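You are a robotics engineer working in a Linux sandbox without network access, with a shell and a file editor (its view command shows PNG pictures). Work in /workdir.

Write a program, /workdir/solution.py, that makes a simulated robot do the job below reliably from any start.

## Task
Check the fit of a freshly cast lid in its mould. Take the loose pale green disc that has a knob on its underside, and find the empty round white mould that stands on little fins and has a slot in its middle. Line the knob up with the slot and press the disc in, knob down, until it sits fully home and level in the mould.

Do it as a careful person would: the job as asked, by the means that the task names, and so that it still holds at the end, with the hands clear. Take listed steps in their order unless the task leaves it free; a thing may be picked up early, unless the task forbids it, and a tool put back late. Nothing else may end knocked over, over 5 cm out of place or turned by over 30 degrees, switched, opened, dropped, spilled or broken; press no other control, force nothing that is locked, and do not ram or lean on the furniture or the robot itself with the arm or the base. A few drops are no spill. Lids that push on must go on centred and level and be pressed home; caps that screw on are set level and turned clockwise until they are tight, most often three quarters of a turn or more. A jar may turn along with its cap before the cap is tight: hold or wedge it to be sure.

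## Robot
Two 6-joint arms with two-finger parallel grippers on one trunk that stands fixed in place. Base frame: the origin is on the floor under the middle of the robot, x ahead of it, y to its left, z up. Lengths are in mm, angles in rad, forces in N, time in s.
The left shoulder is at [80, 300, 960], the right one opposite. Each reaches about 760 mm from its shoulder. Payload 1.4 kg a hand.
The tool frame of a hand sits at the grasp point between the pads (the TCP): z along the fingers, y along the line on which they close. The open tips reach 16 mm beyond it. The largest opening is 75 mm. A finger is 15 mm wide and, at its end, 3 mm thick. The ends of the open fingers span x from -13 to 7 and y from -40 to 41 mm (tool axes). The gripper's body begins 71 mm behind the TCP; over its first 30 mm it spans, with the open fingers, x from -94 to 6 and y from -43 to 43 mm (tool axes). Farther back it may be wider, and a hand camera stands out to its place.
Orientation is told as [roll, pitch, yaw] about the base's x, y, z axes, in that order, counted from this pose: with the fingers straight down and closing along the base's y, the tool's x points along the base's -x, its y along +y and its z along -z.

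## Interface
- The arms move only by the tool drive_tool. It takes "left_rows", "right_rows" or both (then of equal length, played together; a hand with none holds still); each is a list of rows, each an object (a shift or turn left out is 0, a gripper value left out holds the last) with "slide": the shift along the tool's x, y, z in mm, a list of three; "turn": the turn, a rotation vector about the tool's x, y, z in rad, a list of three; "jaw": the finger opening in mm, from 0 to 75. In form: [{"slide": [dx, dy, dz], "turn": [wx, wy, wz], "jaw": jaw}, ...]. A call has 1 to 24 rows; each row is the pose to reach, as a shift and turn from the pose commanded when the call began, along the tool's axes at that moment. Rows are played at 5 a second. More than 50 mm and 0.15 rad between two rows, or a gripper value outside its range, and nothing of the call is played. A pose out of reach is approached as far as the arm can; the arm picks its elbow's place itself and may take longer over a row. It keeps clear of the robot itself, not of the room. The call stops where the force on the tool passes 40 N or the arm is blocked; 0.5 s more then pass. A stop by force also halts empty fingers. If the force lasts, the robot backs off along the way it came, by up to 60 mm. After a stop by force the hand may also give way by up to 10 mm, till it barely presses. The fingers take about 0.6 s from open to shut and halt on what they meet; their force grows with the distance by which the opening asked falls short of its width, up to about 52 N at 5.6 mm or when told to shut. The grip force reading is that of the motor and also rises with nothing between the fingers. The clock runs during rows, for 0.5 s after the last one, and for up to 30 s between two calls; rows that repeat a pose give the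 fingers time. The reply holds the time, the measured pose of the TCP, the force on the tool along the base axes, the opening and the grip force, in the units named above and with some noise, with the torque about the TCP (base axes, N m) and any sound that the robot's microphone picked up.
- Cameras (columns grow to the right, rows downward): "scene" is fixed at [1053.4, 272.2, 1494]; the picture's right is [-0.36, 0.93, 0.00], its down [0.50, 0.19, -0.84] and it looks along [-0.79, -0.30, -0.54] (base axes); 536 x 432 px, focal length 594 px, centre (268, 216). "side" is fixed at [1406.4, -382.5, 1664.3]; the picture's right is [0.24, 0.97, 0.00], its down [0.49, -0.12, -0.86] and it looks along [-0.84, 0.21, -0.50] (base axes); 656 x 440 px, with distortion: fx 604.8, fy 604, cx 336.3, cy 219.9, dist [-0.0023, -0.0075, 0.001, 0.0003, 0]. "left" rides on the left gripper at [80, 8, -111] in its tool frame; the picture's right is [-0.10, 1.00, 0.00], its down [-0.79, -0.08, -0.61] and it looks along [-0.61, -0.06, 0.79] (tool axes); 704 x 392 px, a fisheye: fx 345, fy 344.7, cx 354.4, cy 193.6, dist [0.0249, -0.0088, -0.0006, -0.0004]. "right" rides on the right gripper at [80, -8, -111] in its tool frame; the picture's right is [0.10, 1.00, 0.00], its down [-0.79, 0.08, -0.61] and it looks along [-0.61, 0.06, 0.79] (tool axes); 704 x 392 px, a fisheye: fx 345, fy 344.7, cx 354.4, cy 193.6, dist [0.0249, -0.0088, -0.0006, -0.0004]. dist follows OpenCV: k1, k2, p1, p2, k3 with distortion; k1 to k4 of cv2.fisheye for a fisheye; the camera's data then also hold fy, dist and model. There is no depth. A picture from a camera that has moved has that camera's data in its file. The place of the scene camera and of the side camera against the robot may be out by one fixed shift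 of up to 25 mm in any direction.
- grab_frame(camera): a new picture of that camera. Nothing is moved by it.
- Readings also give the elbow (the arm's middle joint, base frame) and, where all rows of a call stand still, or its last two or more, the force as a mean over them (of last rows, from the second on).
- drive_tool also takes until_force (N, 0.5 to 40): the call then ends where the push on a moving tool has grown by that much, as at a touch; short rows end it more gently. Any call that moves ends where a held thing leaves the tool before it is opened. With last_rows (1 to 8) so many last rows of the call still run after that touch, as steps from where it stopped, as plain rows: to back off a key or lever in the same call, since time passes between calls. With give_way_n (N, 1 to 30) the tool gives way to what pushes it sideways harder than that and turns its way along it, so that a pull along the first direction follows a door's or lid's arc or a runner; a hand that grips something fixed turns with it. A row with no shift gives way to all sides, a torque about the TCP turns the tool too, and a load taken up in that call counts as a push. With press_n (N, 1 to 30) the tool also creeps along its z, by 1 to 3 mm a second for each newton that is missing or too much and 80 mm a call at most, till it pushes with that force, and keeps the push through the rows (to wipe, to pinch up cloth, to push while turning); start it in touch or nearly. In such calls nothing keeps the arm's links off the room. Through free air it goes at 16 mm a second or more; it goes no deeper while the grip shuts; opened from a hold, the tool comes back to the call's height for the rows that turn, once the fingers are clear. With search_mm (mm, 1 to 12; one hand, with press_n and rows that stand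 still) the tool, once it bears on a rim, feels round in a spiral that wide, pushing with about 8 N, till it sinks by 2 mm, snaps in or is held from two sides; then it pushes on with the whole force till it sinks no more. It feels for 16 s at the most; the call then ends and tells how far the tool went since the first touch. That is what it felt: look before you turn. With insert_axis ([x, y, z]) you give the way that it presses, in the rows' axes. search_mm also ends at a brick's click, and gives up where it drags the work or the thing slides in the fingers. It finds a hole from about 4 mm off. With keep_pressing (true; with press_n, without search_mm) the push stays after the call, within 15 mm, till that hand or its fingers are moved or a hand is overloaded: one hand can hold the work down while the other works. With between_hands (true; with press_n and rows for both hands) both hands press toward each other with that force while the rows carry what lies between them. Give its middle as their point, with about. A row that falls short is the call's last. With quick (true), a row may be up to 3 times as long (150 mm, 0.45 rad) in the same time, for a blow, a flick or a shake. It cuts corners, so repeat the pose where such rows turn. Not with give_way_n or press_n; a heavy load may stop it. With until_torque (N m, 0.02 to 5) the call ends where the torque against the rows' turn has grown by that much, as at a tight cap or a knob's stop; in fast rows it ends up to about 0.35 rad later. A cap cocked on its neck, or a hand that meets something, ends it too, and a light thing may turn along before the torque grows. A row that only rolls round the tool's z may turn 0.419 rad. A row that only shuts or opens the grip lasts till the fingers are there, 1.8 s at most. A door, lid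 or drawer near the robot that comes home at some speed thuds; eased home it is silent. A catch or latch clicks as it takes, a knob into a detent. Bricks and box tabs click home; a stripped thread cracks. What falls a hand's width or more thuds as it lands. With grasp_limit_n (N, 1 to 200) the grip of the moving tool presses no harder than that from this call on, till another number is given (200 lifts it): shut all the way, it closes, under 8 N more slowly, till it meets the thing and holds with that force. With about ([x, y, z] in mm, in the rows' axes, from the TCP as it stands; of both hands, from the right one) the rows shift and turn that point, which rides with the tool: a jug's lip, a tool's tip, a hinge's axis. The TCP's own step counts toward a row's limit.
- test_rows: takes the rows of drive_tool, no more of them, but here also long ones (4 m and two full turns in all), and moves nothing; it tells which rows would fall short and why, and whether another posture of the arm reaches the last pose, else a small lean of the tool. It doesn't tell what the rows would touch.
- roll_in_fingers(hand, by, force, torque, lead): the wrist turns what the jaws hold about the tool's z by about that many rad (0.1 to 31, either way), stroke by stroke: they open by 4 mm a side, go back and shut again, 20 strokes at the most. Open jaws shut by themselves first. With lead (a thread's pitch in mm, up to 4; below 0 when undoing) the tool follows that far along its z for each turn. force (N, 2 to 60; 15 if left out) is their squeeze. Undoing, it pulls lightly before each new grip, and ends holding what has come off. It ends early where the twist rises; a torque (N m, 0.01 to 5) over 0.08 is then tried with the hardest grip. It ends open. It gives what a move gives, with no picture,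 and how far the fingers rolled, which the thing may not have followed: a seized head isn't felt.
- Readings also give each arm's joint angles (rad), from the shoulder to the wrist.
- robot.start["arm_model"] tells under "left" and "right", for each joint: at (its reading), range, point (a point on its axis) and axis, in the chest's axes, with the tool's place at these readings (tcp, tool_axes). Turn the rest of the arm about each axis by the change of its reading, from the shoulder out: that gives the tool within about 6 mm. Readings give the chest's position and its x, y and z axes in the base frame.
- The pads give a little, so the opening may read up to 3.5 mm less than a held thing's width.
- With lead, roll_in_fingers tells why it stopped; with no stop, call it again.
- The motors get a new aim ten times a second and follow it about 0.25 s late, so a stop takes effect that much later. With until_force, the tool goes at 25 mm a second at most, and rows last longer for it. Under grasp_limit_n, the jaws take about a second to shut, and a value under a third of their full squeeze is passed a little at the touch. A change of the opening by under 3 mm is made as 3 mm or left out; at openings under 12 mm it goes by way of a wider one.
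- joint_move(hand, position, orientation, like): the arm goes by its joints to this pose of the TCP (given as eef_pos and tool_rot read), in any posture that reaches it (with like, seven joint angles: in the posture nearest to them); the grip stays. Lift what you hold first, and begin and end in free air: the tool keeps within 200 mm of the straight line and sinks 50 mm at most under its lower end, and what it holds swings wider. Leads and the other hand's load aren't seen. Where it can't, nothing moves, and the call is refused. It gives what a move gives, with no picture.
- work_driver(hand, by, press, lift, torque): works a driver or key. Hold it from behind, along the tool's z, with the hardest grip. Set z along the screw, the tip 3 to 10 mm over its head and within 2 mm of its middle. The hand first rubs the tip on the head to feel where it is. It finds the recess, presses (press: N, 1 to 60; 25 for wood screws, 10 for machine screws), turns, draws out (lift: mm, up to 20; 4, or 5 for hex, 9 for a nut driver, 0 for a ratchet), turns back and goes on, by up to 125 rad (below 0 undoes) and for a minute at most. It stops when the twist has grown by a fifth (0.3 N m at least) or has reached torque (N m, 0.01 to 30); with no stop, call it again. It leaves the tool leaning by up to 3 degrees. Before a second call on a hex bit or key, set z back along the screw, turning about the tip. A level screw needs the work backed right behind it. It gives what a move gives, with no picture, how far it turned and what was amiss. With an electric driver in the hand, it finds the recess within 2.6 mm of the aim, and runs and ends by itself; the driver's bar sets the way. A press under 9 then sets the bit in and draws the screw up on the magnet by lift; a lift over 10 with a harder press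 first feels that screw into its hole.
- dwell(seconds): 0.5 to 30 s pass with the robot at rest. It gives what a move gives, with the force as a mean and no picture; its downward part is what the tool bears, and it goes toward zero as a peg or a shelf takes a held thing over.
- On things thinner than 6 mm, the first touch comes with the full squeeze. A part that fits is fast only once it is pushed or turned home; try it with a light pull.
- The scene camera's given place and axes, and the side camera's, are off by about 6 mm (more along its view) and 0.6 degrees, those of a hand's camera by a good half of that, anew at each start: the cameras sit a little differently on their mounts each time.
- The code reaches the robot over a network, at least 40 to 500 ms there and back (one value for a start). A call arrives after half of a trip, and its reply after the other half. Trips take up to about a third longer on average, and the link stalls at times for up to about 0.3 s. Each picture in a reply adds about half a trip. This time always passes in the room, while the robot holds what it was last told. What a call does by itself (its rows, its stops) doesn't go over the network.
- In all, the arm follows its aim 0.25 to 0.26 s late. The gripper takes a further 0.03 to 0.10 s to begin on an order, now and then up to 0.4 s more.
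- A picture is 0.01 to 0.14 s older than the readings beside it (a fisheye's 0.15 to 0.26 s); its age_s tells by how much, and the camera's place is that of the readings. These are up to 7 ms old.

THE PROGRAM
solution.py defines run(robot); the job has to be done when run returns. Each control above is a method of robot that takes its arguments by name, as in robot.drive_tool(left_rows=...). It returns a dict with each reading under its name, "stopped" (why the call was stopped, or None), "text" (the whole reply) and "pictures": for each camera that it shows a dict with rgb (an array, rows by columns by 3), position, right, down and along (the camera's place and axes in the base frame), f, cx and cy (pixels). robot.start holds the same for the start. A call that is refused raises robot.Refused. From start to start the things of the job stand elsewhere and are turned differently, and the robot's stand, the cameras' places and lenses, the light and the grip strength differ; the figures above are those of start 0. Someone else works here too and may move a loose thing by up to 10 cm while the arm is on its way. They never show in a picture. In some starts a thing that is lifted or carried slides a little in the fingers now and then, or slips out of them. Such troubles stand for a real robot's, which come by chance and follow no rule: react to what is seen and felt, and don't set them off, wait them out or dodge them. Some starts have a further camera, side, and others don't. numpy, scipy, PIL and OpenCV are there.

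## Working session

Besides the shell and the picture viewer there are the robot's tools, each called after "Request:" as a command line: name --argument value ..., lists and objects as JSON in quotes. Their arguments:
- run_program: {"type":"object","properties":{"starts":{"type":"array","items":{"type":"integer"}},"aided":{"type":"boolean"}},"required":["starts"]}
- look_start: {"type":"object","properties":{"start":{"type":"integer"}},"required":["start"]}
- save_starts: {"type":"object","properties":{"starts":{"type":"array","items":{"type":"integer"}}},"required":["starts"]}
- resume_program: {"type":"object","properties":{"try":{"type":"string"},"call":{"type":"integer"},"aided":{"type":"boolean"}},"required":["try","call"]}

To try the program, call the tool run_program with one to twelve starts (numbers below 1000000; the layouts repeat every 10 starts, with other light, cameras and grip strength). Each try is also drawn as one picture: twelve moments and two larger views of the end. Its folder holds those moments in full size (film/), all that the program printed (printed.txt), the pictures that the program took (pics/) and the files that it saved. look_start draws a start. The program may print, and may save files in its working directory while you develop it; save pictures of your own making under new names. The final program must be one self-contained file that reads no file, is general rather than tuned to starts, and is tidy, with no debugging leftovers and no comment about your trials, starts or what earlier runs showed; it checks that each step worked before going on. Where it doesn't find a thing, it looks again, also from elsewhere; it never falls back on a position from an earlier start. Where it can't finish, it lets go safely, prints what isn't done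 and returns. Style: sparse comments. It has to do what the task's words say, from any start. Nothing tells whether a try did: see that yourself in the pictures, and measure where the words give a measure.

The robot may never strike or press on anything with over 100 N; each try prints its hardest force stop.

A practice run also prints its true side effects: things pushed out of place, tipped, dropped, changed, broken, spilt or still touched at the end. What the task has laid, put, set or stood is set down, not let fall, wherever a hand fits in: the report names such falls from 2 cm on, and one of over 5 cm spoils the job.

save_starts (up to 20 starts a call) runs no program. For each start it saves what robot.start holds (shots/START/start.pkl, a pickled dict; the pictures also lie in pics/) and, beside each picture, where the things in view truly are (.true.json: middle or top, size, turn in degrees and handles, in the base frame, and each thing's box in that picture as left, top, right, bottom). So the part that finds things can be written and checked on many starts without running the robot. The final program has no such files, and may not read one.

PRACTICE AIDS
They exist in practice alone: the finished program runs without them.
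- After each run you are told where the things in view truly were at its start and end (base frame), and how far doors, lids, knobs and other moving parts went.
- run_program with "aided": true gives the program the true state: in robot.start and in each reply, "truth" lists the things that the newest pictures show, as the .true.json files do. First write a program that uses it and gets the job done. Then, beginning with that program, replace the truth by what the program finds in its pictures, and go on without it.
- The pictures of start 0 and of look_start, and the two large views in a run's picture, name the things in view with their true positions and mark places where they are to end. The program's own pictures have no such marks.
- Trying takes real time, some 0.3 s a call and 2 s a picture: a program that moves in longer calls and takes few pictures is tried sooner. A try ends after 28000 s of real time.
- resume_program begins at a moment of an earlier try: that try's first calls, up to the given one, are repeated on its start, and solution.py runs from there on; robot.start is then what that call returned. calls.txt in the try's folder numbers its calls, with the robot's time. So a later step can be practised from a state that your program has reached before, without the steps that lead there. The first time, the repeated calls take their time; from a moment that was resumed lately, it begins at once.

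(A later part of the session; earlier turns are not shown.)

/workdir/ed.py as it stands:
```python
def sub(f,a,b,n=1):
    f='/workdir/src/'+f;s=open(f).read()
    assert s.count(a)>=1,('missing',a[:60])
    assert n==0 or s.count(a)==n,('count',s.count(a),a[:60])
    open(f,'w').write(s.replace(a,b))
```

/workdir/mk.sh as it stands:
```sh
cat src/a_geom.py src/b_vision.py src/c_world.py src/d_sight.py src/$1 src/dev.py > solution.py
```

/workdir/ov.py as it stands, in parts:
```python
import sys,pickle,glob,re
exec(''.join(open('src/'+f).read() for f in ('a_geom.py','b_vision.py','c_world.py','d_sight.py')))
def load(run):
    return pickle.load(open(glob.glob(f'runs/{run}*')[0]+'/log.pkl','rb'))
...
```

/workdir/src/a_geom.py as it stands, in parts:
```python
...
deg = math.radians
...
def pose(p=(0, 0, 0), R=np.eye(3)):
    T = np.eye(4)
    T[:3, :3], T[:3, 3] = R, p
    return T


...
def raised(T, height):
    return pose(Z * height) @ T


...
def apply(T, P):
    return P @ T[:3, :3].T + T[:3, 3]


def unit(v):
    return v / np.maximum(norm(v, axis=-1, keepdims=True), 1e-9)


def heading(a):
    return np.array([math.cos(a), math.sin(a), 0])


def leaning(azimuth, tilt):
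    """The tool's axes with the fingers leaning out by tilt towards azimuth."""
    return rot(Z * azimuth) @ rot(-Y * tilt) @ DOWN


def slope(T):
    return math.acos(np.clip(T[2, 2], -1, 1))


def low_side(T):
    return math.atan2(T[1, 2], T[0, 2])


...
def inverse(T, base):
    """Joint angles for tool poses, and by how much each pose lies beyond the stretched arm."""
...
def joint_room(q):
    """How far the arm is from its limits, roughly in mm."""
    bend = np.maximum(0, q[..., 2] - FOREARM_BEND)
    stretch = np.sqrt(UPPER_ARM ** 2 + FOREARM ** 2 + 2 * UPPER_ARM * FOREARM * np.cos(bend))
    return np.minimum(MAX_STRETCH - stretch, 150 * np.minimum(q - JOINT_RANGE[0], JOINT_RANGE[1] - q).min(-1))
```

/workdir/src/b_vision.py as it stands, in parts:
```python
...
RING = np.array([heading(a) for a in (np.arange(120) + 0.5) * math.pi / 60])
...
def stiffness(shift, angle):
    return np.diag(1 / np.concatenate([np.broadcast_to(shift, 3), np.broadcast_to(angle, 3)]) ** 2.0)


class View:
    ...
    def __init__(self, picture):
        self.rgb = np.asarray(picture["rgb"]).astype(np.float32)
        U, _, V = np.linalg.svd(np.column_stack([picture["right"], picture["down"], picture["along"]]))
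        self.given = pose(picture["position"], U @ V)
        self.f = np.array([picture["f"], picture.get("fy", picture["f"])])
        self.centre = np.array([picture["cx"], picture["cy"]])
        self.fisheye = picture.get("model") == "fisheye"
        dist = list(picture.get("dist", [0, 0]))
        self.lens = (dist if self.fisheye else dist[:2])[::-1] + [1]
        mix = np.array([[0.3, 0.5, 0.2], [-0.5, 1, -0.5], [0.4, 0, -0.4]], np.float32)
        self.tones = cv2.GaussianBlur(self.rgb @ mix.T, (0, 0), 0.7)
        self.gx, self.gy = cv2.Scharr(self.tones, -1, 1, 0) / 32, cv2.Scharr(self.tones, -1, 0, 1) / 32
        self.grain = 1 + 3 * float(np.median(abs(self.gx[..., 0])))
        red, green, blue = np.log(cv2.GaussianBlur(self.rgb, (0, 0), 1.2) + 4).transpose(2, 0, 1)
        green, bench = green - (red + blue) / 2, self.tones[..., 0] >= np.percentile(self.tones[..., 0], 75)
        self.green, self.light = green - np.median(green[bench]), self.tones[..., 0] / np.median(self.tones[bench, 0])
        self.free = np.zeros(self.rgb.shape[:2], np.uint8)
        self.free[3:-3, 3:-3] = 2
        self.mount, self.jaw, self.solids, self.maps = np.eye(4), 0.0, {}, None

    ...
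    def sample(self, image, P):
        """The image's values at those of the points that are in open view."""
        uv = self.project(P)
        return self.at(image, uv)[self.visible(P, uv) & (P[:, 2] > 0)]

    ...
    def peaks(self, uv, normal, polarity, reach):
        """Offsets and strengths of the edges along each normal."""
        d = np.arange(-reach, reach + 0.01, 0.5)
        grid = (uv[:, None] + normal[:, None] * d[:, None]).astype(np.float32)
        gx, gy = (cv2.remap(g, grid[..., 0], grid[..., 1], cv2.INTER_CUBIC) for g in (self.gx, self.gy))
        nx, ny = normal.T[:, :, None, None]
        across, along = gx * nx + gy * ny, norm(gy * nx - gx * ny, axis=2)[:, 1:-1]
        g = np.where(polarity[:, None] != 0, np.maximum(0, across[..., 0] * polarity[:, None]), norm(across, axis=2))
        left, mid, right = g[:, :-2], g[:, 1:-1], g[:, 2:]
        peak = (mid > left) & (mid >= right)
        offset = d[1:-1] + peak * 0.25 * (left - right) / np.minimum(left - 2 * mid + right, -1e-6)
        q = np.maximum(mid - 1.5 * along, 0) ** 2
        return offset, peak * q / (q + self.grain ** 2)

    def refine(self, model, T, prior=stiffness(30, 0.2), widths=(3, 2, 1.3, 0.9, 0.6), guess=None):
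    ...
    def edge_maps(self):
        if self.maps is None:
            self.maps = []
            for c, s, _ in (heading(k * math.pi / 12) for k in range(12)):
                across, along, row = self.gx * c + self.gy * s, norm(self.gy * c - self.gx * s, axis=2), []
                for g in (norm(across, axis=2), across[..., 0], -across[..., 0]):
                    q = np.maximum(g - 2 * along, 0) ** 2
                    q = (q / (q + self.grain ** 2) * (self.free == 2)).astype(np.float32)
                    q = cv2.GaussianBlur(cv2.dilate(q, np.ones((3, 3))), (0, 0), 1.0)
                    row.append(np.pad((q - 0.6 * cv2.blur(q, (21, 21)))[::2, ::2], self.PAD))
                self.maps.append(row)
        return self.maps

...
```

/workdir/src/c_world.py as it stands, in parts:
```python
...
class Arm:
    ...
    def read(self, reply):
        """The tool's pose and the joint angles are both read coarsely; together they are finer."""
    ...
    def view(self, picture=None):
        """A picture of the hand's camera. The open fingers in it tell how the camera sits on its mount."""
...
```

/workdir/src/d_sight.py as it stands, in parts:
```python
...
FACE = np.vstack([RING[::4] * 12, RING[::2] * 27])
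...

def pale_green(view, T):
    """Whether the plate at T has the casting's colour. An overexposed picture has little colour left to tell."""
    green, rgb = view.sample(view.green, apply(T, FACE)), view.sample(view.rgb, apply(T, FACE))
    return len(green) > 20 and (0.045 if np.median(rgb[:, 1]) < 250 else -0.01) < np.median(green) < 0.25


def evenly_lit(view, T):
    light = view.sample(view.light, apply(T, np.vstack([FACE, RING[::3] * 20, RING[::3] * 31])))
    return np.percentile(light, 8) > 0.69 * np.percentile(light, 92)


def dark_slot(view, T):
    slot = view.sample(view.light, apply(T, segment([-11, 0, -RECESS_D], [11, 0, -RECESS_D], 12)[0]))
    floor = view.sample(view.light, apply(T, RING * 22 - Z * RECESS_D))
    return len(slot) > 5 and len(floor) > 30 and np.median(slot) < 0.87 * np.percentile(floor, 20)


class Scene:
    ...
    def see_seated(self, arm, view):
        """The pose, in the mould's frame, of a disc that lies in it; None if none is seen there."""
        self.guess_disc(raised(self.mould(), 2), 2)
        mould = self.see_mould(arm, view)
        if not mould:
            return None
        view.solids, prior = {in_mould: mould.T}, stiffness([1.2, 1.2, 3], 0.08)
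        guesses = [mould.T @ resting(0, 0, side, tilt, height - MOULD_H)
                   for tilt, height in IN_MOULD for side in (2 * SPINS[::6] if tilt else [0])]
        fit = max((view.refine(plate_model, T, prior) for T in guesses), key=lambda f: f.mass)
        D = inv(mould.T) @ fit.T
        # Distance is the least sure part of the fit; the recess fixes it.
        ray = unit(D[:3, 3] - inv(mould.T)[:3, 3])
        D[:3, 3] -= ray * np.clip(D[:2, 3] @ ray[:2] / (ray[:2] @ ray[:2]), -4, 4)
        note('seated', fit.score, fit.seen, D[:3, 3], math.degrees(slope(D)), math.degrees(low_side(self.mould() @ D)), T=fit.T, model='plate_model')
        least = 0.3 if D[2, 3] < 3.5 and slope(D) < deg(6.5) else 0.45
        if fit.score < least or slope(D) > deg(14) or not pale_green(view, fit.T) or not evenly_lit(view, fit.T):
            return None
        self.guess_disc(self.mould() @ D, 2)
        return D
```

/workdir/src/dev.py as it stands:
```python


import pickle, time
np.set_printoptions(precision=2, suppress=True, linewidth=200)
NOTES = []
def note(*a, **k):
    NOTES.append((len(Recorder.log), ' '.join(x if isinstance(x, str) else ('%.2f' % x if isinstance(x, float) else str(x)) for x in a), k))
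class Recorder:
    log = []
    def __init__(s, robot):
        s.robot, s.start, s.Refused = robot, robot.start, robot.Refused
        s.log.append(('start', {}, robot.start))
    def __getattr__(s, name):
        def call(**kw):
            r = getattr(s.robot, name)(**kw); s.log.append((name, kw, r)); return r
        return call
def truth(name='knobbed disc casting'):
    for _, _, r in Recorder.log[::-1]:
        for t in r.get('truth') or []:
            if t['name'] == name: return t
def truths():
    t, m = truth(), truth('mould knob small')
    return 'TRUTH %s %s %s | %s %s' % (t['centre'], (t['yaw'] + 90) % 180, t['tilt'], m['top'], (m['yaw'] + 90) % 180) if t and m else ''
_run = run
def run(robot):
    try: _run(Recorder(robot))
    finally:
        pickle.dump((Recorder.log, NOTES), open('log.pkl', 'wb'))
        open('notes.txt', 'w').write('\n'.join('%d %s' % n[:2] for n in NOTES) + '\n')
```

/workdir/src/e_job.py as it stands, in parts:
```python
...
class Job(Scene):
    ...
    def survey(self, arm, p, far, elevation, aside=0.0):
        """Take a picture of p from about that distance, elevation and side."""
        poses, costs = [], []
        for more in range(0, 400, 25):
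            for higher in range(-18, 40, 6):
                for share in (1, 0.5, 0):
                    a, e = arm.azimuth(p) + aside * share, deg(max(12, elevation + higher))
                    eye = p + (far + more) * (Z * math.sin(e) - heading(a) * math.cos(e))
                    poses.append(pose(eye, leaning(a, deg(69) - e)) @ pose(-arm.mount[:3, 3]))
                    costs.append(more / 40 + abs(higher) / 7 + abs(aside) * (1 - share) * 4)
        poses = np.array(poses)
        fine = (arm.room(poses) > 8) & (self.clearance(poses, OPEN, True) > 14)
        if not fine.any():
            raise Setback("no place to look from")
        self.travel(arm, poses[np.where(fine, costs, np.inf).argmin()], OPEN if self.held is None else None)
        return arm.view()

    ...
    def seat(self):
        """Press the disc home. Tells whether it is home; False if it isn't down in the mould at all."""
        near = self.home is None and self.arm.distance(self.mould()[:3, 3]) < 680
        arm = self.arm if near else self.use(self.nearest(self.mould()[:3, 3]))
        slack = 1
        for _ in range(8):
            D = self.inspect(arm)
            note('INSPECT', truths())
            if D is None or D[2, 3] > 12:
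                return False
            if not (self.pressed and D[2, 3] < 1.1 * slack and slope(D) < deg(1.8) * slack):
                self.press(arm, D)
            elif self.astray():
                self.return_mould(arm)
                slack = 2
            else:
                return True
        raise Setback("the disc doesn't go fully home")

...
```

```bash
cd /workdir && python3 - <<'E'
from ed import sub
sub('b_vision.py','''        self.tones = cv2.GaussianBlur(self.rgb @ mix.T, (0, 0), 0.7)
''','''        self.tones = cv2.GaussianBlur(self.rgb @ mix.T, (0, 0), 0.7)
        self.tones[..., 1:] = 1.5 * cv2.GaussianBlur(self.tones[..., 1:], (0, 0), 1.0)
''')
sub('b_vision.py','''        self.grain = 1 + 3 * float(np.median(abs(self.gx[..., 0])))
''','''        self.noise = float(np.median(abs(self.gx[..., 0])))
''')
sub('b_vision.py','''        grid = (uv[:, None] + normal[:, None] * d[:, None]).astype(np.float32)
        gx, gy = (cv2.remap(g, grid[..., 0], grid[..., 1], cv2.INTER_CUBIC) for g in (self.gx, self.gy))
''','''        grids = [np.float32((uv + normal[:, ::-1] * [k, -k])[:, None] + normal[:, None] * d[:, None]) for k in (-1.7, 0, 1.7)]
        gx, gy = (sum(cv2.remap(g, grid, None, cv2.INTER_CUBIC) for grid in grids) / 3 for g in (self.gx, self.gy))
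''')
sub('b_vision.py','''        return offset, peak * q / (q + self.grain ** 2)''','''        return offset, peak * q / (q + (1 + 2.1 * self.noise) ** 2)''')
sub('b_vision.py','''q = (q / (q + self.grain ** 2) * (self.free == 2))''','''q = (q / (q + (1 + 3 * self.noise) ** 2) * (self.free == 2))''')
sub('d_sight.py','''def dark_slot(view, T):''','''def framed(view, T, M):
    """Whether the green of the plate at T ends inside the rim of the mould at M."""
    face = view.sample(view.green, apply(T, RING * 29))
    view.solids = {in_disc: T}
    rim = view.sample(view.green, apply(M, RING * 42))
    return min(len(face), len(rim)) > 20 and np.percentile(face, 10) > np.percentile(rim, 90) - 0.012


def dark_slot(view, T):''')
sub('d_sight.py','''        least = 0.3 if D[2, 3] < 3.5 and slope(D) < deg(6.5) else 0.45
        if fit.score < least or slope(D) > deg(14) or not pale_green(view, fit.T) or not evenly_lit(view, fit.T):
            return None
''','''        least = 0.22 if D[2, 3] < 3.5 and slope(D) < deg(6.5) else 0.48
        if fit.score < least or slope(D) > deg(14):
            return None
        if not (pale_green(view, fit.T) and evenly_lit(view, fit.T) and framed(view, fit.T, mould.T)):
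            note('not framed')
            return None
''')
E
grep -n "grain" src/*.py; sh mk.sh e_job.py; python3 -c "import solution"
cat > t_seat2.py <<'E'
import glob,sys,pickle,re
exec(open('ov.py').read().split("if __name__")[0])
def note(*a,**k): pass
class S(Scene):
    def __init__(s,M): s.M=M
    def guess_disc(s,*a): pass
    def mould(s): return np.eye(4)
    def see_mould(s,arm,view):
        view.solids={in_disc:raised(np.eye(4),0)@s.M@pose(Z*2)}
        return view.refine(mould_model,s.M,stiffness(2,0.02))
ok=0
for d in sorted(glob.glob('runs/01[3-8]_*')):
    try: L,N=pickle.load(open(d+'/log.pkl','rb'))
    except Exception as e: continue
    cnt=0
    for k,n in enumerate(N):
        if n[1].startswith('seated') and 'T' in n[2]:
            cnt+=1
            if cnt>9: break
            i=n[0]; pic=list(L[i-1][2]['pictures'].values())[0]; v=View(pic)
            side=L[i-1][1]['camera'];jaw=[r[side+'_gripper_width'] for _,_,r in L[:i] if side+'_gripper_width' in r][-1]
            if jaw<70: continue
            M=[m for m in N[:k] if m[0]==i and m[2].get('model')=='mould_model'][-1][2]['T']
            tr=None
            for _,_,r in L[:i][::-1]:
                t=[t for t in r.get('truth') or [] if t['name']=='knobbed disc casting']
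                m=[t for t in r.get('truth') or [] if t['name']=='mould knob small']
                if t and m: tr=(t[0],m[0]);break
            if not tr: continue
            off=norm(np.array(tr[0]['centre'][:2])-tr[1]['top'][:2])
            D=S(M).see_seated(None,v)
            home=tr[0]['centre'][2]==922 and off<3
            said=D is not None and D[2,3]<1.1 and slope(D)<deg(1.8)
            if (home and said) or (off>4 and D is None): ok+=1
            else: print(d[5:],i,tr[0]['centre'][2],tr[0]['tilt'],round(off),None if D is None else (np.round(D[:3,3],1),round(math.degrees(slope(D)),1)))
print('as expected',ok)
E
python3 t_seat2.py
```

```text
014_start20 73 924.0 4 1 (array([0. , 0.3, 3.3]), 3.6)
015_start24 91 924.0 4 2 (array([-0.1, -0.2,  2.6]), 4.0)
018_start63 342 922.0 0 1 None
018_start69 109 922.0 0 1 None
018_start69 111 922.0 0 1 None
as expected 133
```

```bash
cd /workdir && tail -14 runs/018_start69/notes.txt | cut -c1-150; python3 ov.py 018_start69 3 109r 109 111r 111
```

```text
102 moved left 24 [ 1. -5.  1. -0.  3. -0.] jaw 49.90
103 mould_model score 0.62 seen 0.62 px 11.82 odd 16.27 [ 3.35 -1.28 -1.01  0.68  2.06 -0.02]
104 moved left 4 [ 1. -4.  8.  1. -1. -3.] jaw 49.90
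106 moved left 24 [ -2.  -0.   1. -16.  -1.   1.] jaw 49.90
107 moved left 4 [ 0. -6.  4.  5. -1. -1.] jaw 49.90
107 returned TRUTH [723.0, 68.0, 922.0] 173.0 0 | [723.0, 67.0, 930.0] 173.0
108 moved left 9 [ 3.  7. -9. 10. -4. -3.] jaw 75.00
109 mould_model score 0.52 seen 0.51 px 23.37 odd 1.65 [-1.97  3.11  1.58  0.13 -0.85  0.96]
109 seated 0.23 1.00 [ 0.07  0.35 10.64] 13.97 10.87
110 moved left 14 [ 0. -4.  6. -8.  4.  5.] jaw 75.00
111 mould_model score 0.59 seen 0.50 px 8.91 odd 1.00 [ 0.63  0.72 -0.29 -0.13 -0.58 -0.1 ]
111 seated 0.40 0.67 [-0.21  1.07  1.1 ] 1.99 -135.30
111 INSPECT TRUTH [723.0, 68.0, 922.0] 173.0 0 | [723.0, 67.0, 930.0] 173.0
113 moved left 29 [ 3.  7. -2. -8. -2. -2.] jaw 75.00
```

View /workdir/v/a.png

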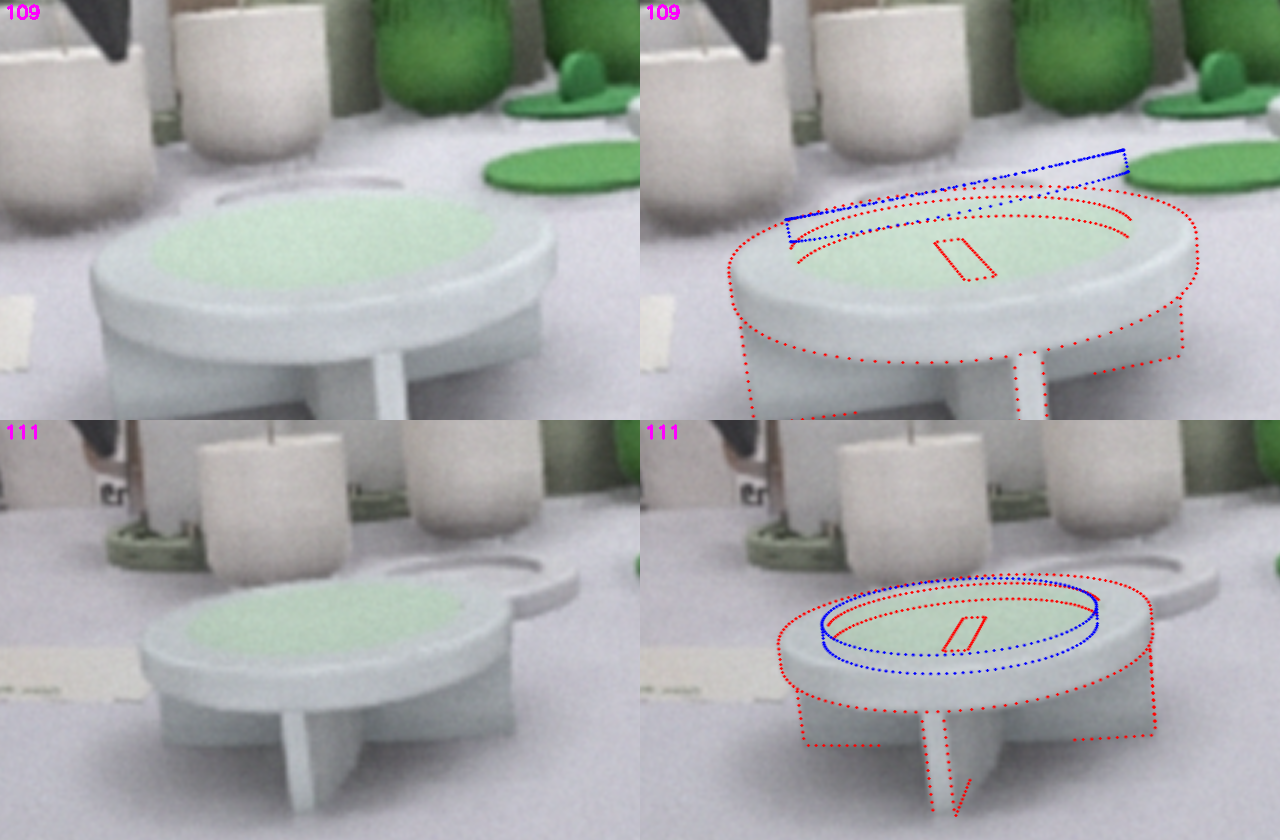

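```bash
cd /workdir && python3 - <<'E'
from ed import sub
s=open('src/d_sight.py').read()
a=s.index('def framed(');b=s.index('def dark_slot')
s=s[:a]+'''def fills(view, T, M):
    """Whether the plate at T is one green face that ends inside the rim of the mould at M."""
    view.solids = {in_disc: T}
    rim = view.sample(view.green, apply(M, RING * 42))
    view.solids = {in_mould: M}
    green, light = (view.sample(image, apply(T, np.vstack([FACE, RING * 30]))) for image in (view.green, view.light))
    if min(len(rim), len(green)) < 20 or not pale_green(view, T):
        return False
    return np.percentile(green, 8) > np.percentile(rim, 90) - 0.012 and np.percentile(light, 8) > 0.69 * np.percentile(light, 92)


'''+s[b:]
a=s.index('def evenly_lit(');b=s.index('def fills(')
s=s[:a]+s[b:]
a=s.index('        fit = max((view.refine(plate_model, T, prior) for T in guesses)')
s=s[:a]+'''        for fit in sorted([view.refine(plate_model, T, prior) for T in guesses], key=lambda f: -f.mass):
            D = inv(mould.T) @ fit.T
            # Distance is the least sure part of the fit; the recess fixes it.
            ray = unit(D[:3, 3] - inv(mould.T)[:3, 3])
            D[:3, 3] -= ray * np.clip(D[:2, 3] @ ray[:2] / (ray[:2] @ ray[:2]), -4, 4)
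            least = 0.25 if D[2, 3] < 3.5 and slope(D) < deg(6.5) else 0.48
            if fit.score > least and slope(D) < deg(14) and fills(view, fit.T, mould.T):
                note('seated', fit.score, fit.seen, D[:3, 3], math.degrees(slope(D)), math.degrees(low_side(self.mould() @ D)), T=fit.T, model='plate_model')
                self.guess_disc(self.mould() @ D, 2)
                return D
        return None


'''
open('src/d_sight.py','w').write(s)
E
sh mk.sh e_job.py; python3 t_seat2.py
```

```text
014_start20 73 924.0 4 1 (array([0. , 0.3, 3.3]), 3.6)
015_start24 91 924.0 4 2 (array([-0.1, -0.2,  2.6]), 4.0)
016_start48 403 943.0 0 21 (array([ 0.1, -2.6,  3.2]), 6.3)
017_start34 57 948.0 0 39 (array([0.1, 0.2, 2.7]), 4.1)
018_start69 109 922.0 0 1 (array([-0.1, -0.3,  1.2]), 3.6)
018_start69 111 922.0 0 1 (array([-0.2,  0.8,  0.9]), 2.2)
as expected 132
```

```bash
cd /workdir && cat > t_reach.py <<'E'
exec(open('ov.py').read().split("if __name__")[0])
base=np.array([60,300,960.]);mount=np.array([80,8,-111.])
for dist in (600,650,700,730):
    p=base*[1,1,0]+heading(-0.3)*dist+Z*935
    print(dist)
    for e in (14,20,26,32,38,44):
        r=[]
        for off in (69,60,52):
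          for far in range(195,500,5):
            eye=p+far*(Z*math.sin(deg(e))-heading(-0.3)*math.cos(deg(e)))
            q,b=inverse(pose(eye,leaning(-0.3,deg(off-e)))@pose(-mount),base)
            if joint_room(q)-b>14: r.append(far);break
          else: r.append(None)
        print('   elev',e,r)
E
python3 t_reach.py
```

```text
600
   elev 14 [195, 195, 195]
   elev 20 [195, 195, 195]
   elev 26 [195, 200, 230]
   elev 32 [220, 270, 310]
   elev 38 [None, None, None]
   elev 44 [None, None, None]
650
   elev 14 [195, 195, 205]
   elev 20 [195, 220, 250]
   elev 26 [235, 275, 310]
   elev 32 [335, 400, None]
   elev 38 [None, None, None]
   elev 44 [None, None, None]
700
   elev 14 [200, 235, 265]
   elev 20 [245, 285, 315]
   elev 26 [315, 365, 400]
   elev 32 [None, None, None]
   elev 38 [None, None, None]
   elev 44 [None, None, None]
730
   elev 14 [235, 270, 300]
   elev 20 [285, 325, 355]
   elev 26 [370, 420, 460]
   elev 32 [None, None, None]
   elev 38 [None, None, None]
   elev 44 [None, None, None]
```

```bash
cd /workdir && python3 - <<'E'
from ed import sub
sub('d_sight.py','''def pale_green(view, T):
    """Whether the plate at T has the casting's colour. An overexposed picture has little colour left to tell."""
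    green, rgb = view.sample(view.green, apply(T, FACE)), view.sample(view.rgb, apply(T, FACE))
    return len(green) > 20 and (0.045 if np.median(rgb[:, 1]) < 250 else -0.01) < np.median(green) < 0.25
''','''def glaring(view, T):
    """Whether the plate at T is so overexposed that little colour is left to tell."""
    return np.median(view.sample(view.rgb, apply(T, FACE))[:, 1]) >= 250


def pale_green(view, T):
    green = view.sample(view.green, apply(T, FACE))
    return len(green) > 20 and (-0.01 if glaring(view, T) else 0.045) < np.median(green) < 0.25
''')
sub('d_sight.py','''    return np.percentile(green, 8) > np.percentile(rim, 90) - 0.012 and np.percentile(light, 8) > 0.69 * np.percentile(light, 92)
''','''    contrast = np.percentile(green, 8) - np.percentile(rim, 90)
    return contrast > (-0.012 if glaring(view, T) else 0.01) and np.percentile(light, 8) > 0.69 * np.percentile(light, 92)
''')
sub('e_job.py','abs(higher) / 7','abs(higher) / 5')
sub('e_job.py','slack = 2','slack = 3')
E
sh mk.sh e_job.py; python3 t_seat2.py
```

```text
014_start20 73 924.0 4 1 (array([0. , 0.3, 3.3]), 3.6)
015_start24 91 924.0 4 2 (array([-0.1, -0.2,  2.6]), 4.0)
018_start69 109 922.0 0 1 (array([-0.1, -0.3,  1.2]), 3.6)
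018_start69 111 922.0 0 1 (array([-0.2,  0.8,  0.9]), 2.2)
as expected 134
```

Request:
run_program --starts '[63,70,71,72,73,74,75,76,77,78,79]' --aided true

```text
start 63: the program ran to its end; ended at 365 s after 150 calls; force stops 0; side effects: none; picture: runs/019_start63/film.png
truly, at the start (base frame, mm): knobbed disc casting middle [561.0, -104.0, 913.0], turned -34.0 degrees; mould knob small top [677.0, 41.0, 930.0], turned -175.0 degrees; finishing drawer middle [703.0, -390.0, 775.0], slid to 0.0 (shut 0.0, open 360.0); mould drawer middle [703.0, 190.0, 775.0], slid to 0.0 (shut 0.0, open 360.0); small finned lid mould middle [677.0, 41.0, 917.0], turned -175.0 degrees; ink pad middle [799.0, 305.0, 907.0], turned -90.0 degrees; thank-you card middle [805.0, 175.0, 900.0], turned -96.0 degrees
truly, at the end (base frame, mm): knobbed disc casting middle [673.0, 42.0, 922.0], turned 0.0 degrees; mould knob small top [673.0, 41.0, 930.0], turned -178.0 degrees
truly, parts that move: finishing drawer slides from 0 (shut) to 360 (open) mm: 0 at the start, 0 to 0 on the way, 0 at the end; mould drawer slides from 0 (shut) to 360 (open) mm: 0 at the start, 0 to 0 on the way, 0 at the end; ink pad lid turns from 0 (shut) to 180 (open) degrees: 180 at the start, 180 to 180 on the way, 180 at the end; small stand spiral plate turns from -25 (shut) to 40 (open) degrees: 0 at the start, 0 to 0 on the way, 0 at the end; small candle wick turns from -85 (shut) to 68 (open) degrees: 0 at the start, 0 to 0 on the way, 0 at the end; fourth pin of the small stand slides from -10 (shut) to 15 (open) mm: 0 at the start, 0 to 0 on the way, 0 at the end
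The disc sits home and level in the mould.

start 70: the program ran to its end; ended at 136 s after 72 calls; force stops 0; side effects: none; picture: runs/019_start70/film.png
truly, at the start (base frame, mm): knobbed disc casting middle [475.0, -160.0, 913.0], turned 179.0 degrees; mould knob small top [546.0, 5.0, 930.0], turned 124.0 degrees; ink pad middle [649.0, 305.0, 907.0], turned -90.0 degrees; mould drawer middle [553.0, 190.0, 775.0], slid to 0.0 (shut 0.0, open 360.0); thank-you card middle [655.0, 175.0, 900.0], turned -96.0 degrees; small finned lid mould middle [546.0, 5.0, 917.0], turned 124.0 degrees; gift box lid middle [675.0, 460.0, 910.0], turned -87.0 degrees; finishing drawer middle [553.0, -390.0, 775.0], slid to 0.0 (shut 0.0, open 360.0); ink pad lid middle [722.0, 305.0, 903.0], turned to 180.0 degrees (shut 0.0, open 180.0)
truly, at the end (base frame, mm): knobbed disc casting middle [546.0, 5.0, 922.0], turned 121.0 degrees; mould knob small top [546.0, 5.0, 930.0], turned 124.0 degrees; mould drawer middle [553.0, 190.0, 775.0], slid to 0.0 (shut 0.0, open 360.0); ink pad middle [649.0, 305.0, 907.0], turned -90.0 degrees; finishing drawer middle [553.0, -390.0, 775.0], slid to 0.0 (shut 0.0, open 360.0); small finned lid mould middle [546.0, 5.0, 917.0], turned 124.0 degrees; thank-you card middle [655.0, 175.0, 900.0], turned -96.0 degrees
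truly, parts that move: mould drawer slides from 0 (shut) to 360 (open) mm: 0 at the start, 0 to 0 on the way, 0 at the end; finishing drawer slides from 0 (shut) to 360 (open) mm: 0 at the start, 0 to 0 on the way, 0 at the end; ink pad lid turns from 0 (shut) to 180 (open) degrees: 180 at the start, 180 to 180 on the way, 180 at the end; large candle wick turns from -85 (shut) to 68 (open) degrees: 0 at the start, 0 to 0 on the way, 0 at the end; first pin of the small stand slides from -10 (shut) to 15 (open) mm: 0 at the start, 0 to 0 on the way, 0 at the end; small stand spiral plate turns from -25 (shut) to 40 (open) degrees: 0 at the start, 0 to 0 on the way, 0 at the end
The disc sits home and level in the mould.

start 71: the program ran to its end; ended at 213 s after 98 calls; force stops 0; side effects: none; picture: runs/019_start71/film.png
truly, at the start (base frame, mm): knobbed disc casting middle [636.0, -148.0, 913.0], turned -138.0 degrees; mould knob small top [552.0, 138.0, 930.0], turned 171.0 degrees; small finned lid mould middle [552.0, 138.0, 917.0], turned 171.0 degrees; mould drawer middle [553.0, 290.0, 775.0], slid to 0.0 (shut 0.0, open 360.0); thank-you card middle [655.0, 275.0, 900.0], turned -96.0 degrees; ink pad middle [649.0, 405.0, 907.0], turned -90.0 degrees; vibrator switch middle [625.0, -570.0, 929.0], turned to -0.0 degrees (shut 0.0, open 50.0); vibration dial middle [627.0, -622.0, 934.0], turned to 0.0 degrees (shut 0.0, open 120.0); finishing drawer middle [553.0, -290.0, 775.0], slid to 0.0 (shut 0.0, open 360.0); ink pad lid middle [722.0, 405.0, 903.0], turned to 180.0 degrees (shut 0.0, open 180.0)
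truly, at the end (base frame, mm): knobbed disc casting middle [552.0, 137.0, 922.0], turned -11.0 degrees; mould knob small top [552.0, 138.0, 930.0], turned 171.0 degrees; small finned lid mould middle [552.0, 138.0, 917.0], turned 171.0 degrees; mould drawer middle [553.0, 290.0, 775.0], slid to 0.0 (shut 0.0, open 360.0); finishing drawer middle [553.0, -290.0, 775.0], slid to 0.0 (shut 0.0, open 360.0); thank-you card middle [655.0, 275.0, 900.0], turned -96.0 degrees; ink pad middle [649.0, 405.0, 907.0], turned -90.0 degrees
truly, parts that move: mould drawer slides from 0 (shut) to 360 (open) mm: 0 at the start, 0 to 0 on the way, 0 at the end; vibrator switch turns from 0 (shut) to 50 (open) degrees: -0 at the start, -0 to -0 on the way, -0 at the end; vibration dial turns from 0 (shut) to 120 (open) degrees: 0 at the start, 0 to 0 on the way, 0 at the end; finishing drawer slides from 0 (shut) to 360 (open) mm: 0 at the start, 0 to 0 on the way, 0 at the end; ink pad lid turns from 0 (shut) to 180 (open) degrees: 180 at the start, 180 to 180 on the way, 180 at the end; vibrating plate slides from -2 (shut) to 5 (open) mm: 0 at the start, 0 to 0 on the way, 0 at the end; small candle wick turns from -85 (shut) to 68 (open) degrees: 0 at the start, 0 to 0 on the way, 0 at the end; large candle wick turns from -85 (shut) to 68 (open) degrees: 0 at the start, 0 to 0 on the way, 0 at the end
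The disc sits home and level in the mould.

start 72: the program ran to its end; ended at 140 s after 64 calls; force stops 0; side effects: none; picture: runs/019_start72/film.png
truly, at the start (base frame, mm): knobbed disc casting middle [587.0, -129.0, 913.0], turned -143.0 degrees; mould knob small top [583.0, 43.0, 930.0], turned -64.0 degrees; vibrator switch middle [625.0, -570.0, 929.0], turned to -0.0 degrees (shut 0.0, open 50.0); ink pad middle [649.0, 405.0, 907.0], turned -90.0 degrees; vibration dial middle [627.0, -622.0, 934.0], turned to 0.0 degrees (shut 0.0, open 120.0); mould drawer middle [553.0, 290.0, 775.0], slid to 0.0 (shut 0.0, open 360.0)
truly, at the end (base frame, mm): knobbed disc casting middle [583.0, 43.0, 922.0], turned -64.0 degrees; mould knob small top [583.0, 43.0, 930.0], turned -64.0 degrees; mould drawer middle [553.0, 290.0, 775.0], slid to 0.0 (shut 0.0, open 360.0); finishing drawer middle [553.0, -290.0, 775.0], slid to 0.0 (shut 0.0, open 360.0); thank-you card middle [655.0, 275.0, 900.0], turned -96.0 degrees; ink pad middle [649.0, 405.0, 907.0], turned -90.0 degrees; small finned lid mould middle [583.0, 43.0, 917.0], turned -64.0 degrees
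truly, parts that move: vibrator switch turns from 0 (shut) to 50 (open) degrees: -0 at the start, -0 to -0 on the way, -0 at the end; vibration dial turns from 0 (shut) to 120 (open) degrees: 0 at the start, 0 to 0 on the way, 0 at the end; mould drawer slides from 0 (shut) to 360 (open) mm: 0 at the start, 0 to 0 on the way, 0 at the end; finishing drawer slides from 0 (shut) to 360 (open) mm: 0 at the start, 0 to 0 on the way, 0 at the end; ink pad lid turns from 0 (shut) to 180 (open) degrees: 180 at the start, 180 to 180 on the way, 180 at the end; fourth pin of the small stand slides from -10 (shut) to 15 (open) mm: 0 at the start, 0 to 0 on the way, 0 at the end; large candle wick turns from -85 (shut) to 68 (open) degrees: 0 at the start, 0 to 0 on the way, 0 at the end
The disc sits home and level in the mould.

start 73: the program ran to its end; ended at 255 s after 111 calls; force stops 0; side effects: none; picture: runs/019_start73/film.png
truly, at the start (base frame, mm): knobbed disc casting middle [561.0, -104.0, 913.0], turned -34.0 degrees; mould knob small top [677.0, 41.0, 930.0], turned -175.0 degrees; finishing drawer middle [703.0, -390.0, 775.0], slid to 0.0 (shut 0.0, open 360.0); mould drawer middle [703.0, 190.0, 775.0], slid to 0.0 (shut 0.0, open 360.0); small finned lid mould middle [677.0, 41.0, 917.0], turned -175.0 degrees; ink pad middle [799.0, 305.0, 907.0], turned -90.0 degrees; thank-you card middle [805.0, 175.0, 900.0], turned -96.0 degrees
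truly, at the end (base frame, mm): knobbed disc casting middle [670.0, 43.0, 922.0], turned 1.0 degrees; mould knob small top [670.0, 43.0, 930.0], turned -177.0 degrees
truly, parts that move: finishing drawer slides from 0 (shut) to 360 (open) mm: 0 at the start, 0 to 0 on the way, 0 at the end; mould drawer slides from 0 (shut) to 360 (open) mm: 0 at the start, 0 to 0 on the way, 0 at the end; ink pad lid turns from 0 (shut) to 180 (open) degrees: 180 at the start, 180 to 180 on the way, 180 at the end; small stand spiral plate turns from -25 (shut) to 40 (open) degrees: 0 at the start, 0 to 0 on the way, 0 at the end; small candle wick turns from -85 (shut) to 68 (open) degrees: 0 at the start, 0 to 0 on the way, 0 at the end; large candle wick turns from -85 (shut) to 68 (open) degrees: 0 at the start, 0 to 0 on the way, 0 at the end
The disc sits home and level in the mould.

start 74: the program ran to its end; ended at 254 s after 101 calls; force stops 0; side effects: none; picture: runs/019_start74/film.png
truly, at the start (base frame, mm): knobbed disc casting middle [544.0, -61.0, 913.0], turned -62.0 degrees; mould knob small top [593.0, 141.0, 930.0], turned -90.0 degrees; small finned lid mould middle [593.0, 141.0, 917.0], turned -90.0 degrees; mould drawer middle [553.0, 290.0, 775.0], slid to 0.0 (shut 0.0, open 360.0); thank-you card middle [655.0, 275.0, 900.0], turned -96.0 degrees; ink pad middle [649.0, 405.0, 907.0], turned -90.0 degrees; vibrator switch middle [625.0, -570.0, 929.0], turned to -0.0 degrees (shut 0.0, open 50.0); vibration dial middle [627.0, -622.0, 934.0], turned to 0.0 degrees (shut 0.0, open 120.0); finishing drawer middle [553.0, -290.0, 775.0], slid to 0.0 (shut 0.0, open 360.0); ink pad lid middle [722.0, 405.0, 903.0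], turned to 180.0 degrees (shut 0.0, open 180.0)
truly, at the end (base frame, mm): knobbed disc casting middle [593.0, 141.0, 922.0], turned -90.0 degrees; mould knob small top [593.0, 141.0, 930.0], turned -90.0 degrees; small finned lid mould middle [593.0, 141.0, 917.0], turned -90.0 degrees; finishing drawer middle [553.0, -290.0, 775.0], slid to 0.0 (shut 0.0, open 360.0); mould drawer middle [553.0, 290.0, 775.0], slid to 0.0 (shut 0.0, open 360.0); thank-you card middle [655.0, 275.0, 900.0], turned -96.0 degrees; ink pad middle [649.0, 405.0, 907.0], turned -90.0 degrees
truly, parts that move: mould drawer slides from 0 (shut) to 360 (open) mm: 0 at the start, 0 to 0 on the way, 0 at the end; vibrator switch turns from 0 (shut) to 50 (open) degrees: -0 at the start, -0 to -0 on the way, -0 at the end; vibration dial turns from 0 (shut) to 120 (open) degrees: 0 at the start, 0 to 0 on the way, 0 at the end; finishing drawer slides from 0 (shut) to 360 (open) mm: 0 at the start, 0 to 0 on the way, 0 at the end; ink pad lid turns from 0 (shut) to 180 (open) degrees: 180 at the start, 180 to 180 on the way, 180 at the end; kitchen scale tare button slides from 0 (shut) to 2 (open) mm: -0 at the start, -0 to -0 on the way, -0 at the end; melter heat dial turns from 0 (shut) to 180 (open) degrees: 0 at the start, 0 to 0 on the way, 0 at the end; vibrating plate slides from -2 (shut) to 5 (open) mm: 0 at the start, 0 to 0 on the way, 0 at the end
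The disc sits home and level in the mould.

start 75: the program ran to its end; ended at 1564 s after 820 calls; force stops 0; side effects: none; picture: runs/019_start75/film.png
truly, at the start (base frame, mm): knobbed disc casting middle [559.0, -280.0, 913.0], turned 172.0 degrees; mould knob small top [582.0, 148.0, 930.0], turned -22.0 degrees; finishing drawer middle [603.0, -340.0, 775.0], slid to 0.0 (shut 0.0, open 360.0); small finned lid mould middle [582.0, 148.0, 917.0], turned -22.0 degrees; mould drawer middle [603.0, 240.0, 775.0], slid to 0.0 (shut 0.0, open 360.0); ink pad middle [699.0, 355.0, 907.0], turned -90.0 degrees; thank-you card middle [705.0, 225.0, 900.0], turned -96.0 degrees
truly, at the end (base frame, mm): knobbed disc casting middle [505.0, 61.0, 913.0], turned -83.0 degrees; mould knob small top [582.0, 148.0, 930.0], turned -22.0 degrees; small finned lid mould middle [582.0, 148.0, 917.0], turned -22.0 degrees; finishing drawer middle [603.0, -340.0, 775.0], slid to 0.0 (shut 0.0, open 360.0); mould drawer middle [603.0, 240.0, 775.0], slid to 0.0 (shut 0.0, open 360.0)
truly, parts that move: finishing drawer slides from 0 (shut) to 360 (open) mm: 0 at the start, 0 to 0 on the way, 0 at the end; mould drawer slides from 0 (shut) to 360 (open) mm: 0 at the start, 0 to 0 on the way, 0 at the end; ink pad lid turns from 0 (shut) to 180 (open) degrees: 180 at the start, 180 to 180 on the way, 180 at the end; fourth pin of the small stand slides from -10 (shut) to 15 (open) mm: 0 at the start, 0 to 0 on the way, 0 at the end; vibrator switch turns from 0 (shut) to 50 (open) degrees: -0 at the start, -0 to -0 on the way, -0 at the end; vibrating plate slides from -2 (shut) to 5 (open) mm: 0 at the start, 0 to 0 on the way, 0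 at the end; vibration dial turns from 0 (shut) to 120 (open) degrees: 0 at the start, 0 to 0 on the way, 0 at the end; large candle wick turns from -85 (shut) to 68 (open) degrees: 0 at the start, 0 to 0 on the way, 0 at the end
Setback: the left arm was stopped: stopped in row 7 (left hand): the held thing left the tool; the commanded pose is now the measured one
Setback: the left arm was stopped: stopped in row 6 (left hand): the held thing left the tool; the commanded pose is now the measured one
Setback: the knob didn't find the slot
Setback: the knob didn't find the slot
Setback: the knob didn't find the slot
Setback: the knob didn't find the slot
Setback: the knob didn't find the slot
Not done: the disc isn't seated in the mould.

start 76: the program ran to its end; ended at 155 s after 66 calls; force stops 0; side effects: none; picture: runs/019_start76/film.png
truly, at the start (base frame, mm): knobbed disc casting middle [498.0, -103.0, 913.0], turned -79.0 degrees; mould knob small top [598.0, 243.0, 930.0], turned -132.0 degrees; small finned lid mould middle [598.0, 243.0, 917.0], turned -132.0 degrees; mould drawer middle [603.0, 390.0, 775.0], slid to 0.0 (shut 0.0, open 360.0); finishing drawer middle [603.0, -190.0, 775.0], slid to 0.0 (shut 0.0, open 360.0); thank-you card middle [705.0, 375.0, 900.0], turned -96.0 degrees; vibrator switch middle [675.0, -470.0, 929.0], turned to -0.0 degrees (shut 0.0, open 50.0); vibration dial middle [677.0, -522.0, 934.0], turned to 0.0 degrees (shut 0.0, open 120.0); ink pad middle [699.0, 505.0, 907.0], turned -90.0 degrees
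truly, at the end (base frame, mm): knobbed disc casting middle [598.0, 243.0, 922.0], turned -132.0 degrees; mould knob small top [598.0, 243.0, 930.0], turned -132.0 degrees; small finned lid mould middle [598.0, 243.0, 917.0], turned -132.0 degrees; finishing drawer middle [603.0, -190.0, 775.0], slid to 0.0 (shut 0.0, open 360.0); mould drawer middle [603.0, 390.0, 775.0], slid to 0.0 (shut 0.0, open 360.0); vibrator switch middle [675.0, -470.0, 929.0], turned to -0.0 degrees (shut 0.0, open 50.0)
truly, parts that move: mould drawer slides from 0 (shut) to 360 (open) mm: 0 at the start, 0 to 0 on the way, 0 at the end; finishing drawer slides from 0 (shut) to 360 (open) mm: 0 at the start, 0 to 0 on the way, 0 at the end; vibrator switch turns from 0 (shut) to 50 (open) degrees: -0 at the start, -0 to -0 on the way, -0 at the end; vibration dial turns from 0 (shut) to 120 (open) degrees: 0 at the start, 0 to 0 on the way, 0 at the end; ink pad lid turns from 0 (shut) to 180 (open) degrees: 180 at the start, 180 to 180 on the way, 180 at the end; small candle wick turns from -85 (shut) to 68 (open) degrees: 0 at the start, 0 to 0 on the way, 0 at the end; fourth pin of the small stand slides from -10 (shut) to 15 (open) mm: 0 at the start, 0 to 0 on the way, 0 at the end
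The disc sits home and level in the mould.

start 77: the program ran to its end; ended at 161 s after 71 calls; force stops 0; side effects: none; picture: runs/019_start77/film.png
truly, at the start (base frame, mm): knobbed disc casting middle [604.0, -153.0, 913.0], turned -155.0 degrees; mould knob small top [604.0, 35.0, 930.0], turned 145.0 degrees; finishing drawer middle [603.0, -340.0, 775.0], slid to 0.0 (shut 0.0, open 360.0); mould drawer middle [603.0, 240.0, 775.0], slid to 0.0 (shut 0.0, open 360.0); ink pad middle [699.0, 355.0, 907.0], turned -90.0 degrees; small finned lid mould middle [604.0, 35.0, 917.0], turned 145.0 degrees; thank-you card middle [705.0, 225.0, 900.0], turned -96.0 degrees
truly, at the end (base frame, mm): knobbed disc casting middle [604.0, 35.0, 922.0], turned 147.0 degrees; mould knob small top [604.0, 35.0, 930.0], turned 145.0 degrees; finishing drawer middle [603.0, -340.0, 775.0], slid to 0.0 (shut 0.0, open 360.0); mould drawer middle [603.0, 240.0, 775.0], slid to 0.0 (shut 0.0, open 360.0); small finned lid mould middle [604.0, 35.0, 917.0], turned 145.0 degrees
truly, parts that move: finishing drawer slides from 0 (shut) to 360 (open) mm: 0 at the start, 0 to 0 on the way, 0 at the end; mould drawer slides from 0 (shut) to 360 (open) mm: 0 at the start, 0 to 0 on the way, 0 at the end; small candle wick turns from -85 (shut) to 68 (open) degrees: 0 at the start, 0 to 0 on the way, 0 at the end; ink pad lid turns from 0 (shut) to 180 (open) degrees: 180 at the start, 180 to 180 on the way, 180 at the end; large candle wick turns from -85 (shut) to 68 (open) degrees: 0 at the start, 0 to 0 on the way, 0 at the end; vibrator switch turns from 0 (shut) to 50 (open) degrees: -0 at the start, -0 to -0 on the way, -0 at the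 end
The disc sits home and level in the mould.

start 78: the program ran to its end; ended at 153 s after 72 calls; force stops 0; side effects: none; picture: runs/019_start78/film.png
truly, at the start (base frame, mm): knobbed disc casting middle [481.0, -140.0, 913.0], turned 106.0 degrees; mould knob small top [444.0, 51.0, 930.0], turned 73.0 degrees; small finned lid mould middle [444.0, 51.0, 917.0], turned 73.0 degrees; mould drawer middle [553.0, 240.0, 775.0], slid to 0.0 (shut 0.0, open 360.0); ink pad middle [649.0, 355.0, 907.0], turned -90.0 degrees; thank-you card middle [655.0, 225.0, 900.0], turned -96.0 degrees; ink pad lid middle [722.0, 355.0, 903.0], turned to 180.0 degrees (shut 0.0, open 180.0); finishing drawer middle [553.0, -340.0, 775.0], slid to 0.0 (shut 0.0, open 360.0); gift box lid middle [675.0, 510.0, 910.0], turned -87.0 degrees; vibrator switch middle [625.0, -620.0, 929.0], turned to -0.0 degrees (shut 0.0, open 50.0)
truly, at the end (base frame, mm): knobbed disc casting middle [443.0, 51.0, 922.0], turned 72.0 degrees; mould knob small top [444.0, 51.0, 930.0], turned 73.0 degrees; small finned lid mould middle [444.0, 51.0, 917.0], turned 73.0 degrees; mould drawer middle [553.0, 240.0, 775.0], slid to 0.0 (shut 0.0, open 360.0); finishing drawer middle [553.0, -340.0, 775.0], slid to 0.0 (shut 0.0, open 360.0); ink pad middle [649.0, 355.0, 907.0], turned -90.0 degrees; thank-you card middle [655.0, 225.0, 900.0], turned -96.0 degrees
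truly, parts that move: mould drawer slides from 0 (shut) to 360 (open) mm: 0 at the start, 0 to 0 on the way, 0 at the end; ink pad lid turns from 0 (shut) to 180 (open) degrees: 180 at the start, 180 to 180 on the way, 180 at the end; finishing drawer slides from 0 (shut) to 360 (open) mm: 0 at the start, 0 to 0 on the way, 0 at the end; vibrator switch turns from 0 (shut) to 50 (open) degrees: -0 at the start, -0 to -0 on the way, -0 at the end
The disc sits home and level in the mould.

start 79: the program ran to its end; ended at 271 s after 112 calls; force stops 0; side effects: none; picture: runs/019_start79/film.png
truly, at the start (base frame, mm): knobbed disc casting middle [553.0, -107.0, 913.0], turned 77.0 degrees; mould knob small top [728.0, 65.0, 930.0], turned 82.0 degrees; finishing drawer middle [703.0, -390.0, 775.0], slid to 0.0 (shut 0.0, open 360.0); mould drawer middle [703.0, 190.0, 775.0], slid to 0.0 (shut 0.0, open 360.0); ink pad middle [799.0, 305.0, 907.0], turned -90.0 degrees; small finned lid mould middle [728.0, 65.0, 917.0], turned 82.0 degrees; thank-you card middle [805.0, 175.0, 900.0], turned -96.0 degrees
truly, at the end (base frame, mm): knobbed disc casting middle [720.0, 71.0, 922.0], turned 86.0 degrees; mould knob small top [721.0, 70.0, 930.0], turned 86.0 degrees
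truly, parts that move: finishing drawer slides from 0 (shut) to 360 (open) mm: 0 at the start, 0 to 0 on the way, 0 at the end; mould drawer slides from 0 (shut) to 360 (open) mm: 0 at the start, 0 to 0 on the way, 0 at the end; ink pad lid turns from 0 (shut) to 180 (open) degrees: 180 at the start, 180 to 180 on the way, 180 at the end; small stand spiral plate turns from -25 (shut) to 40 (open) degrees: 0 at the start, 0 to 0 on the way, 0 at the end
The disc sits home and level in the mould.
```

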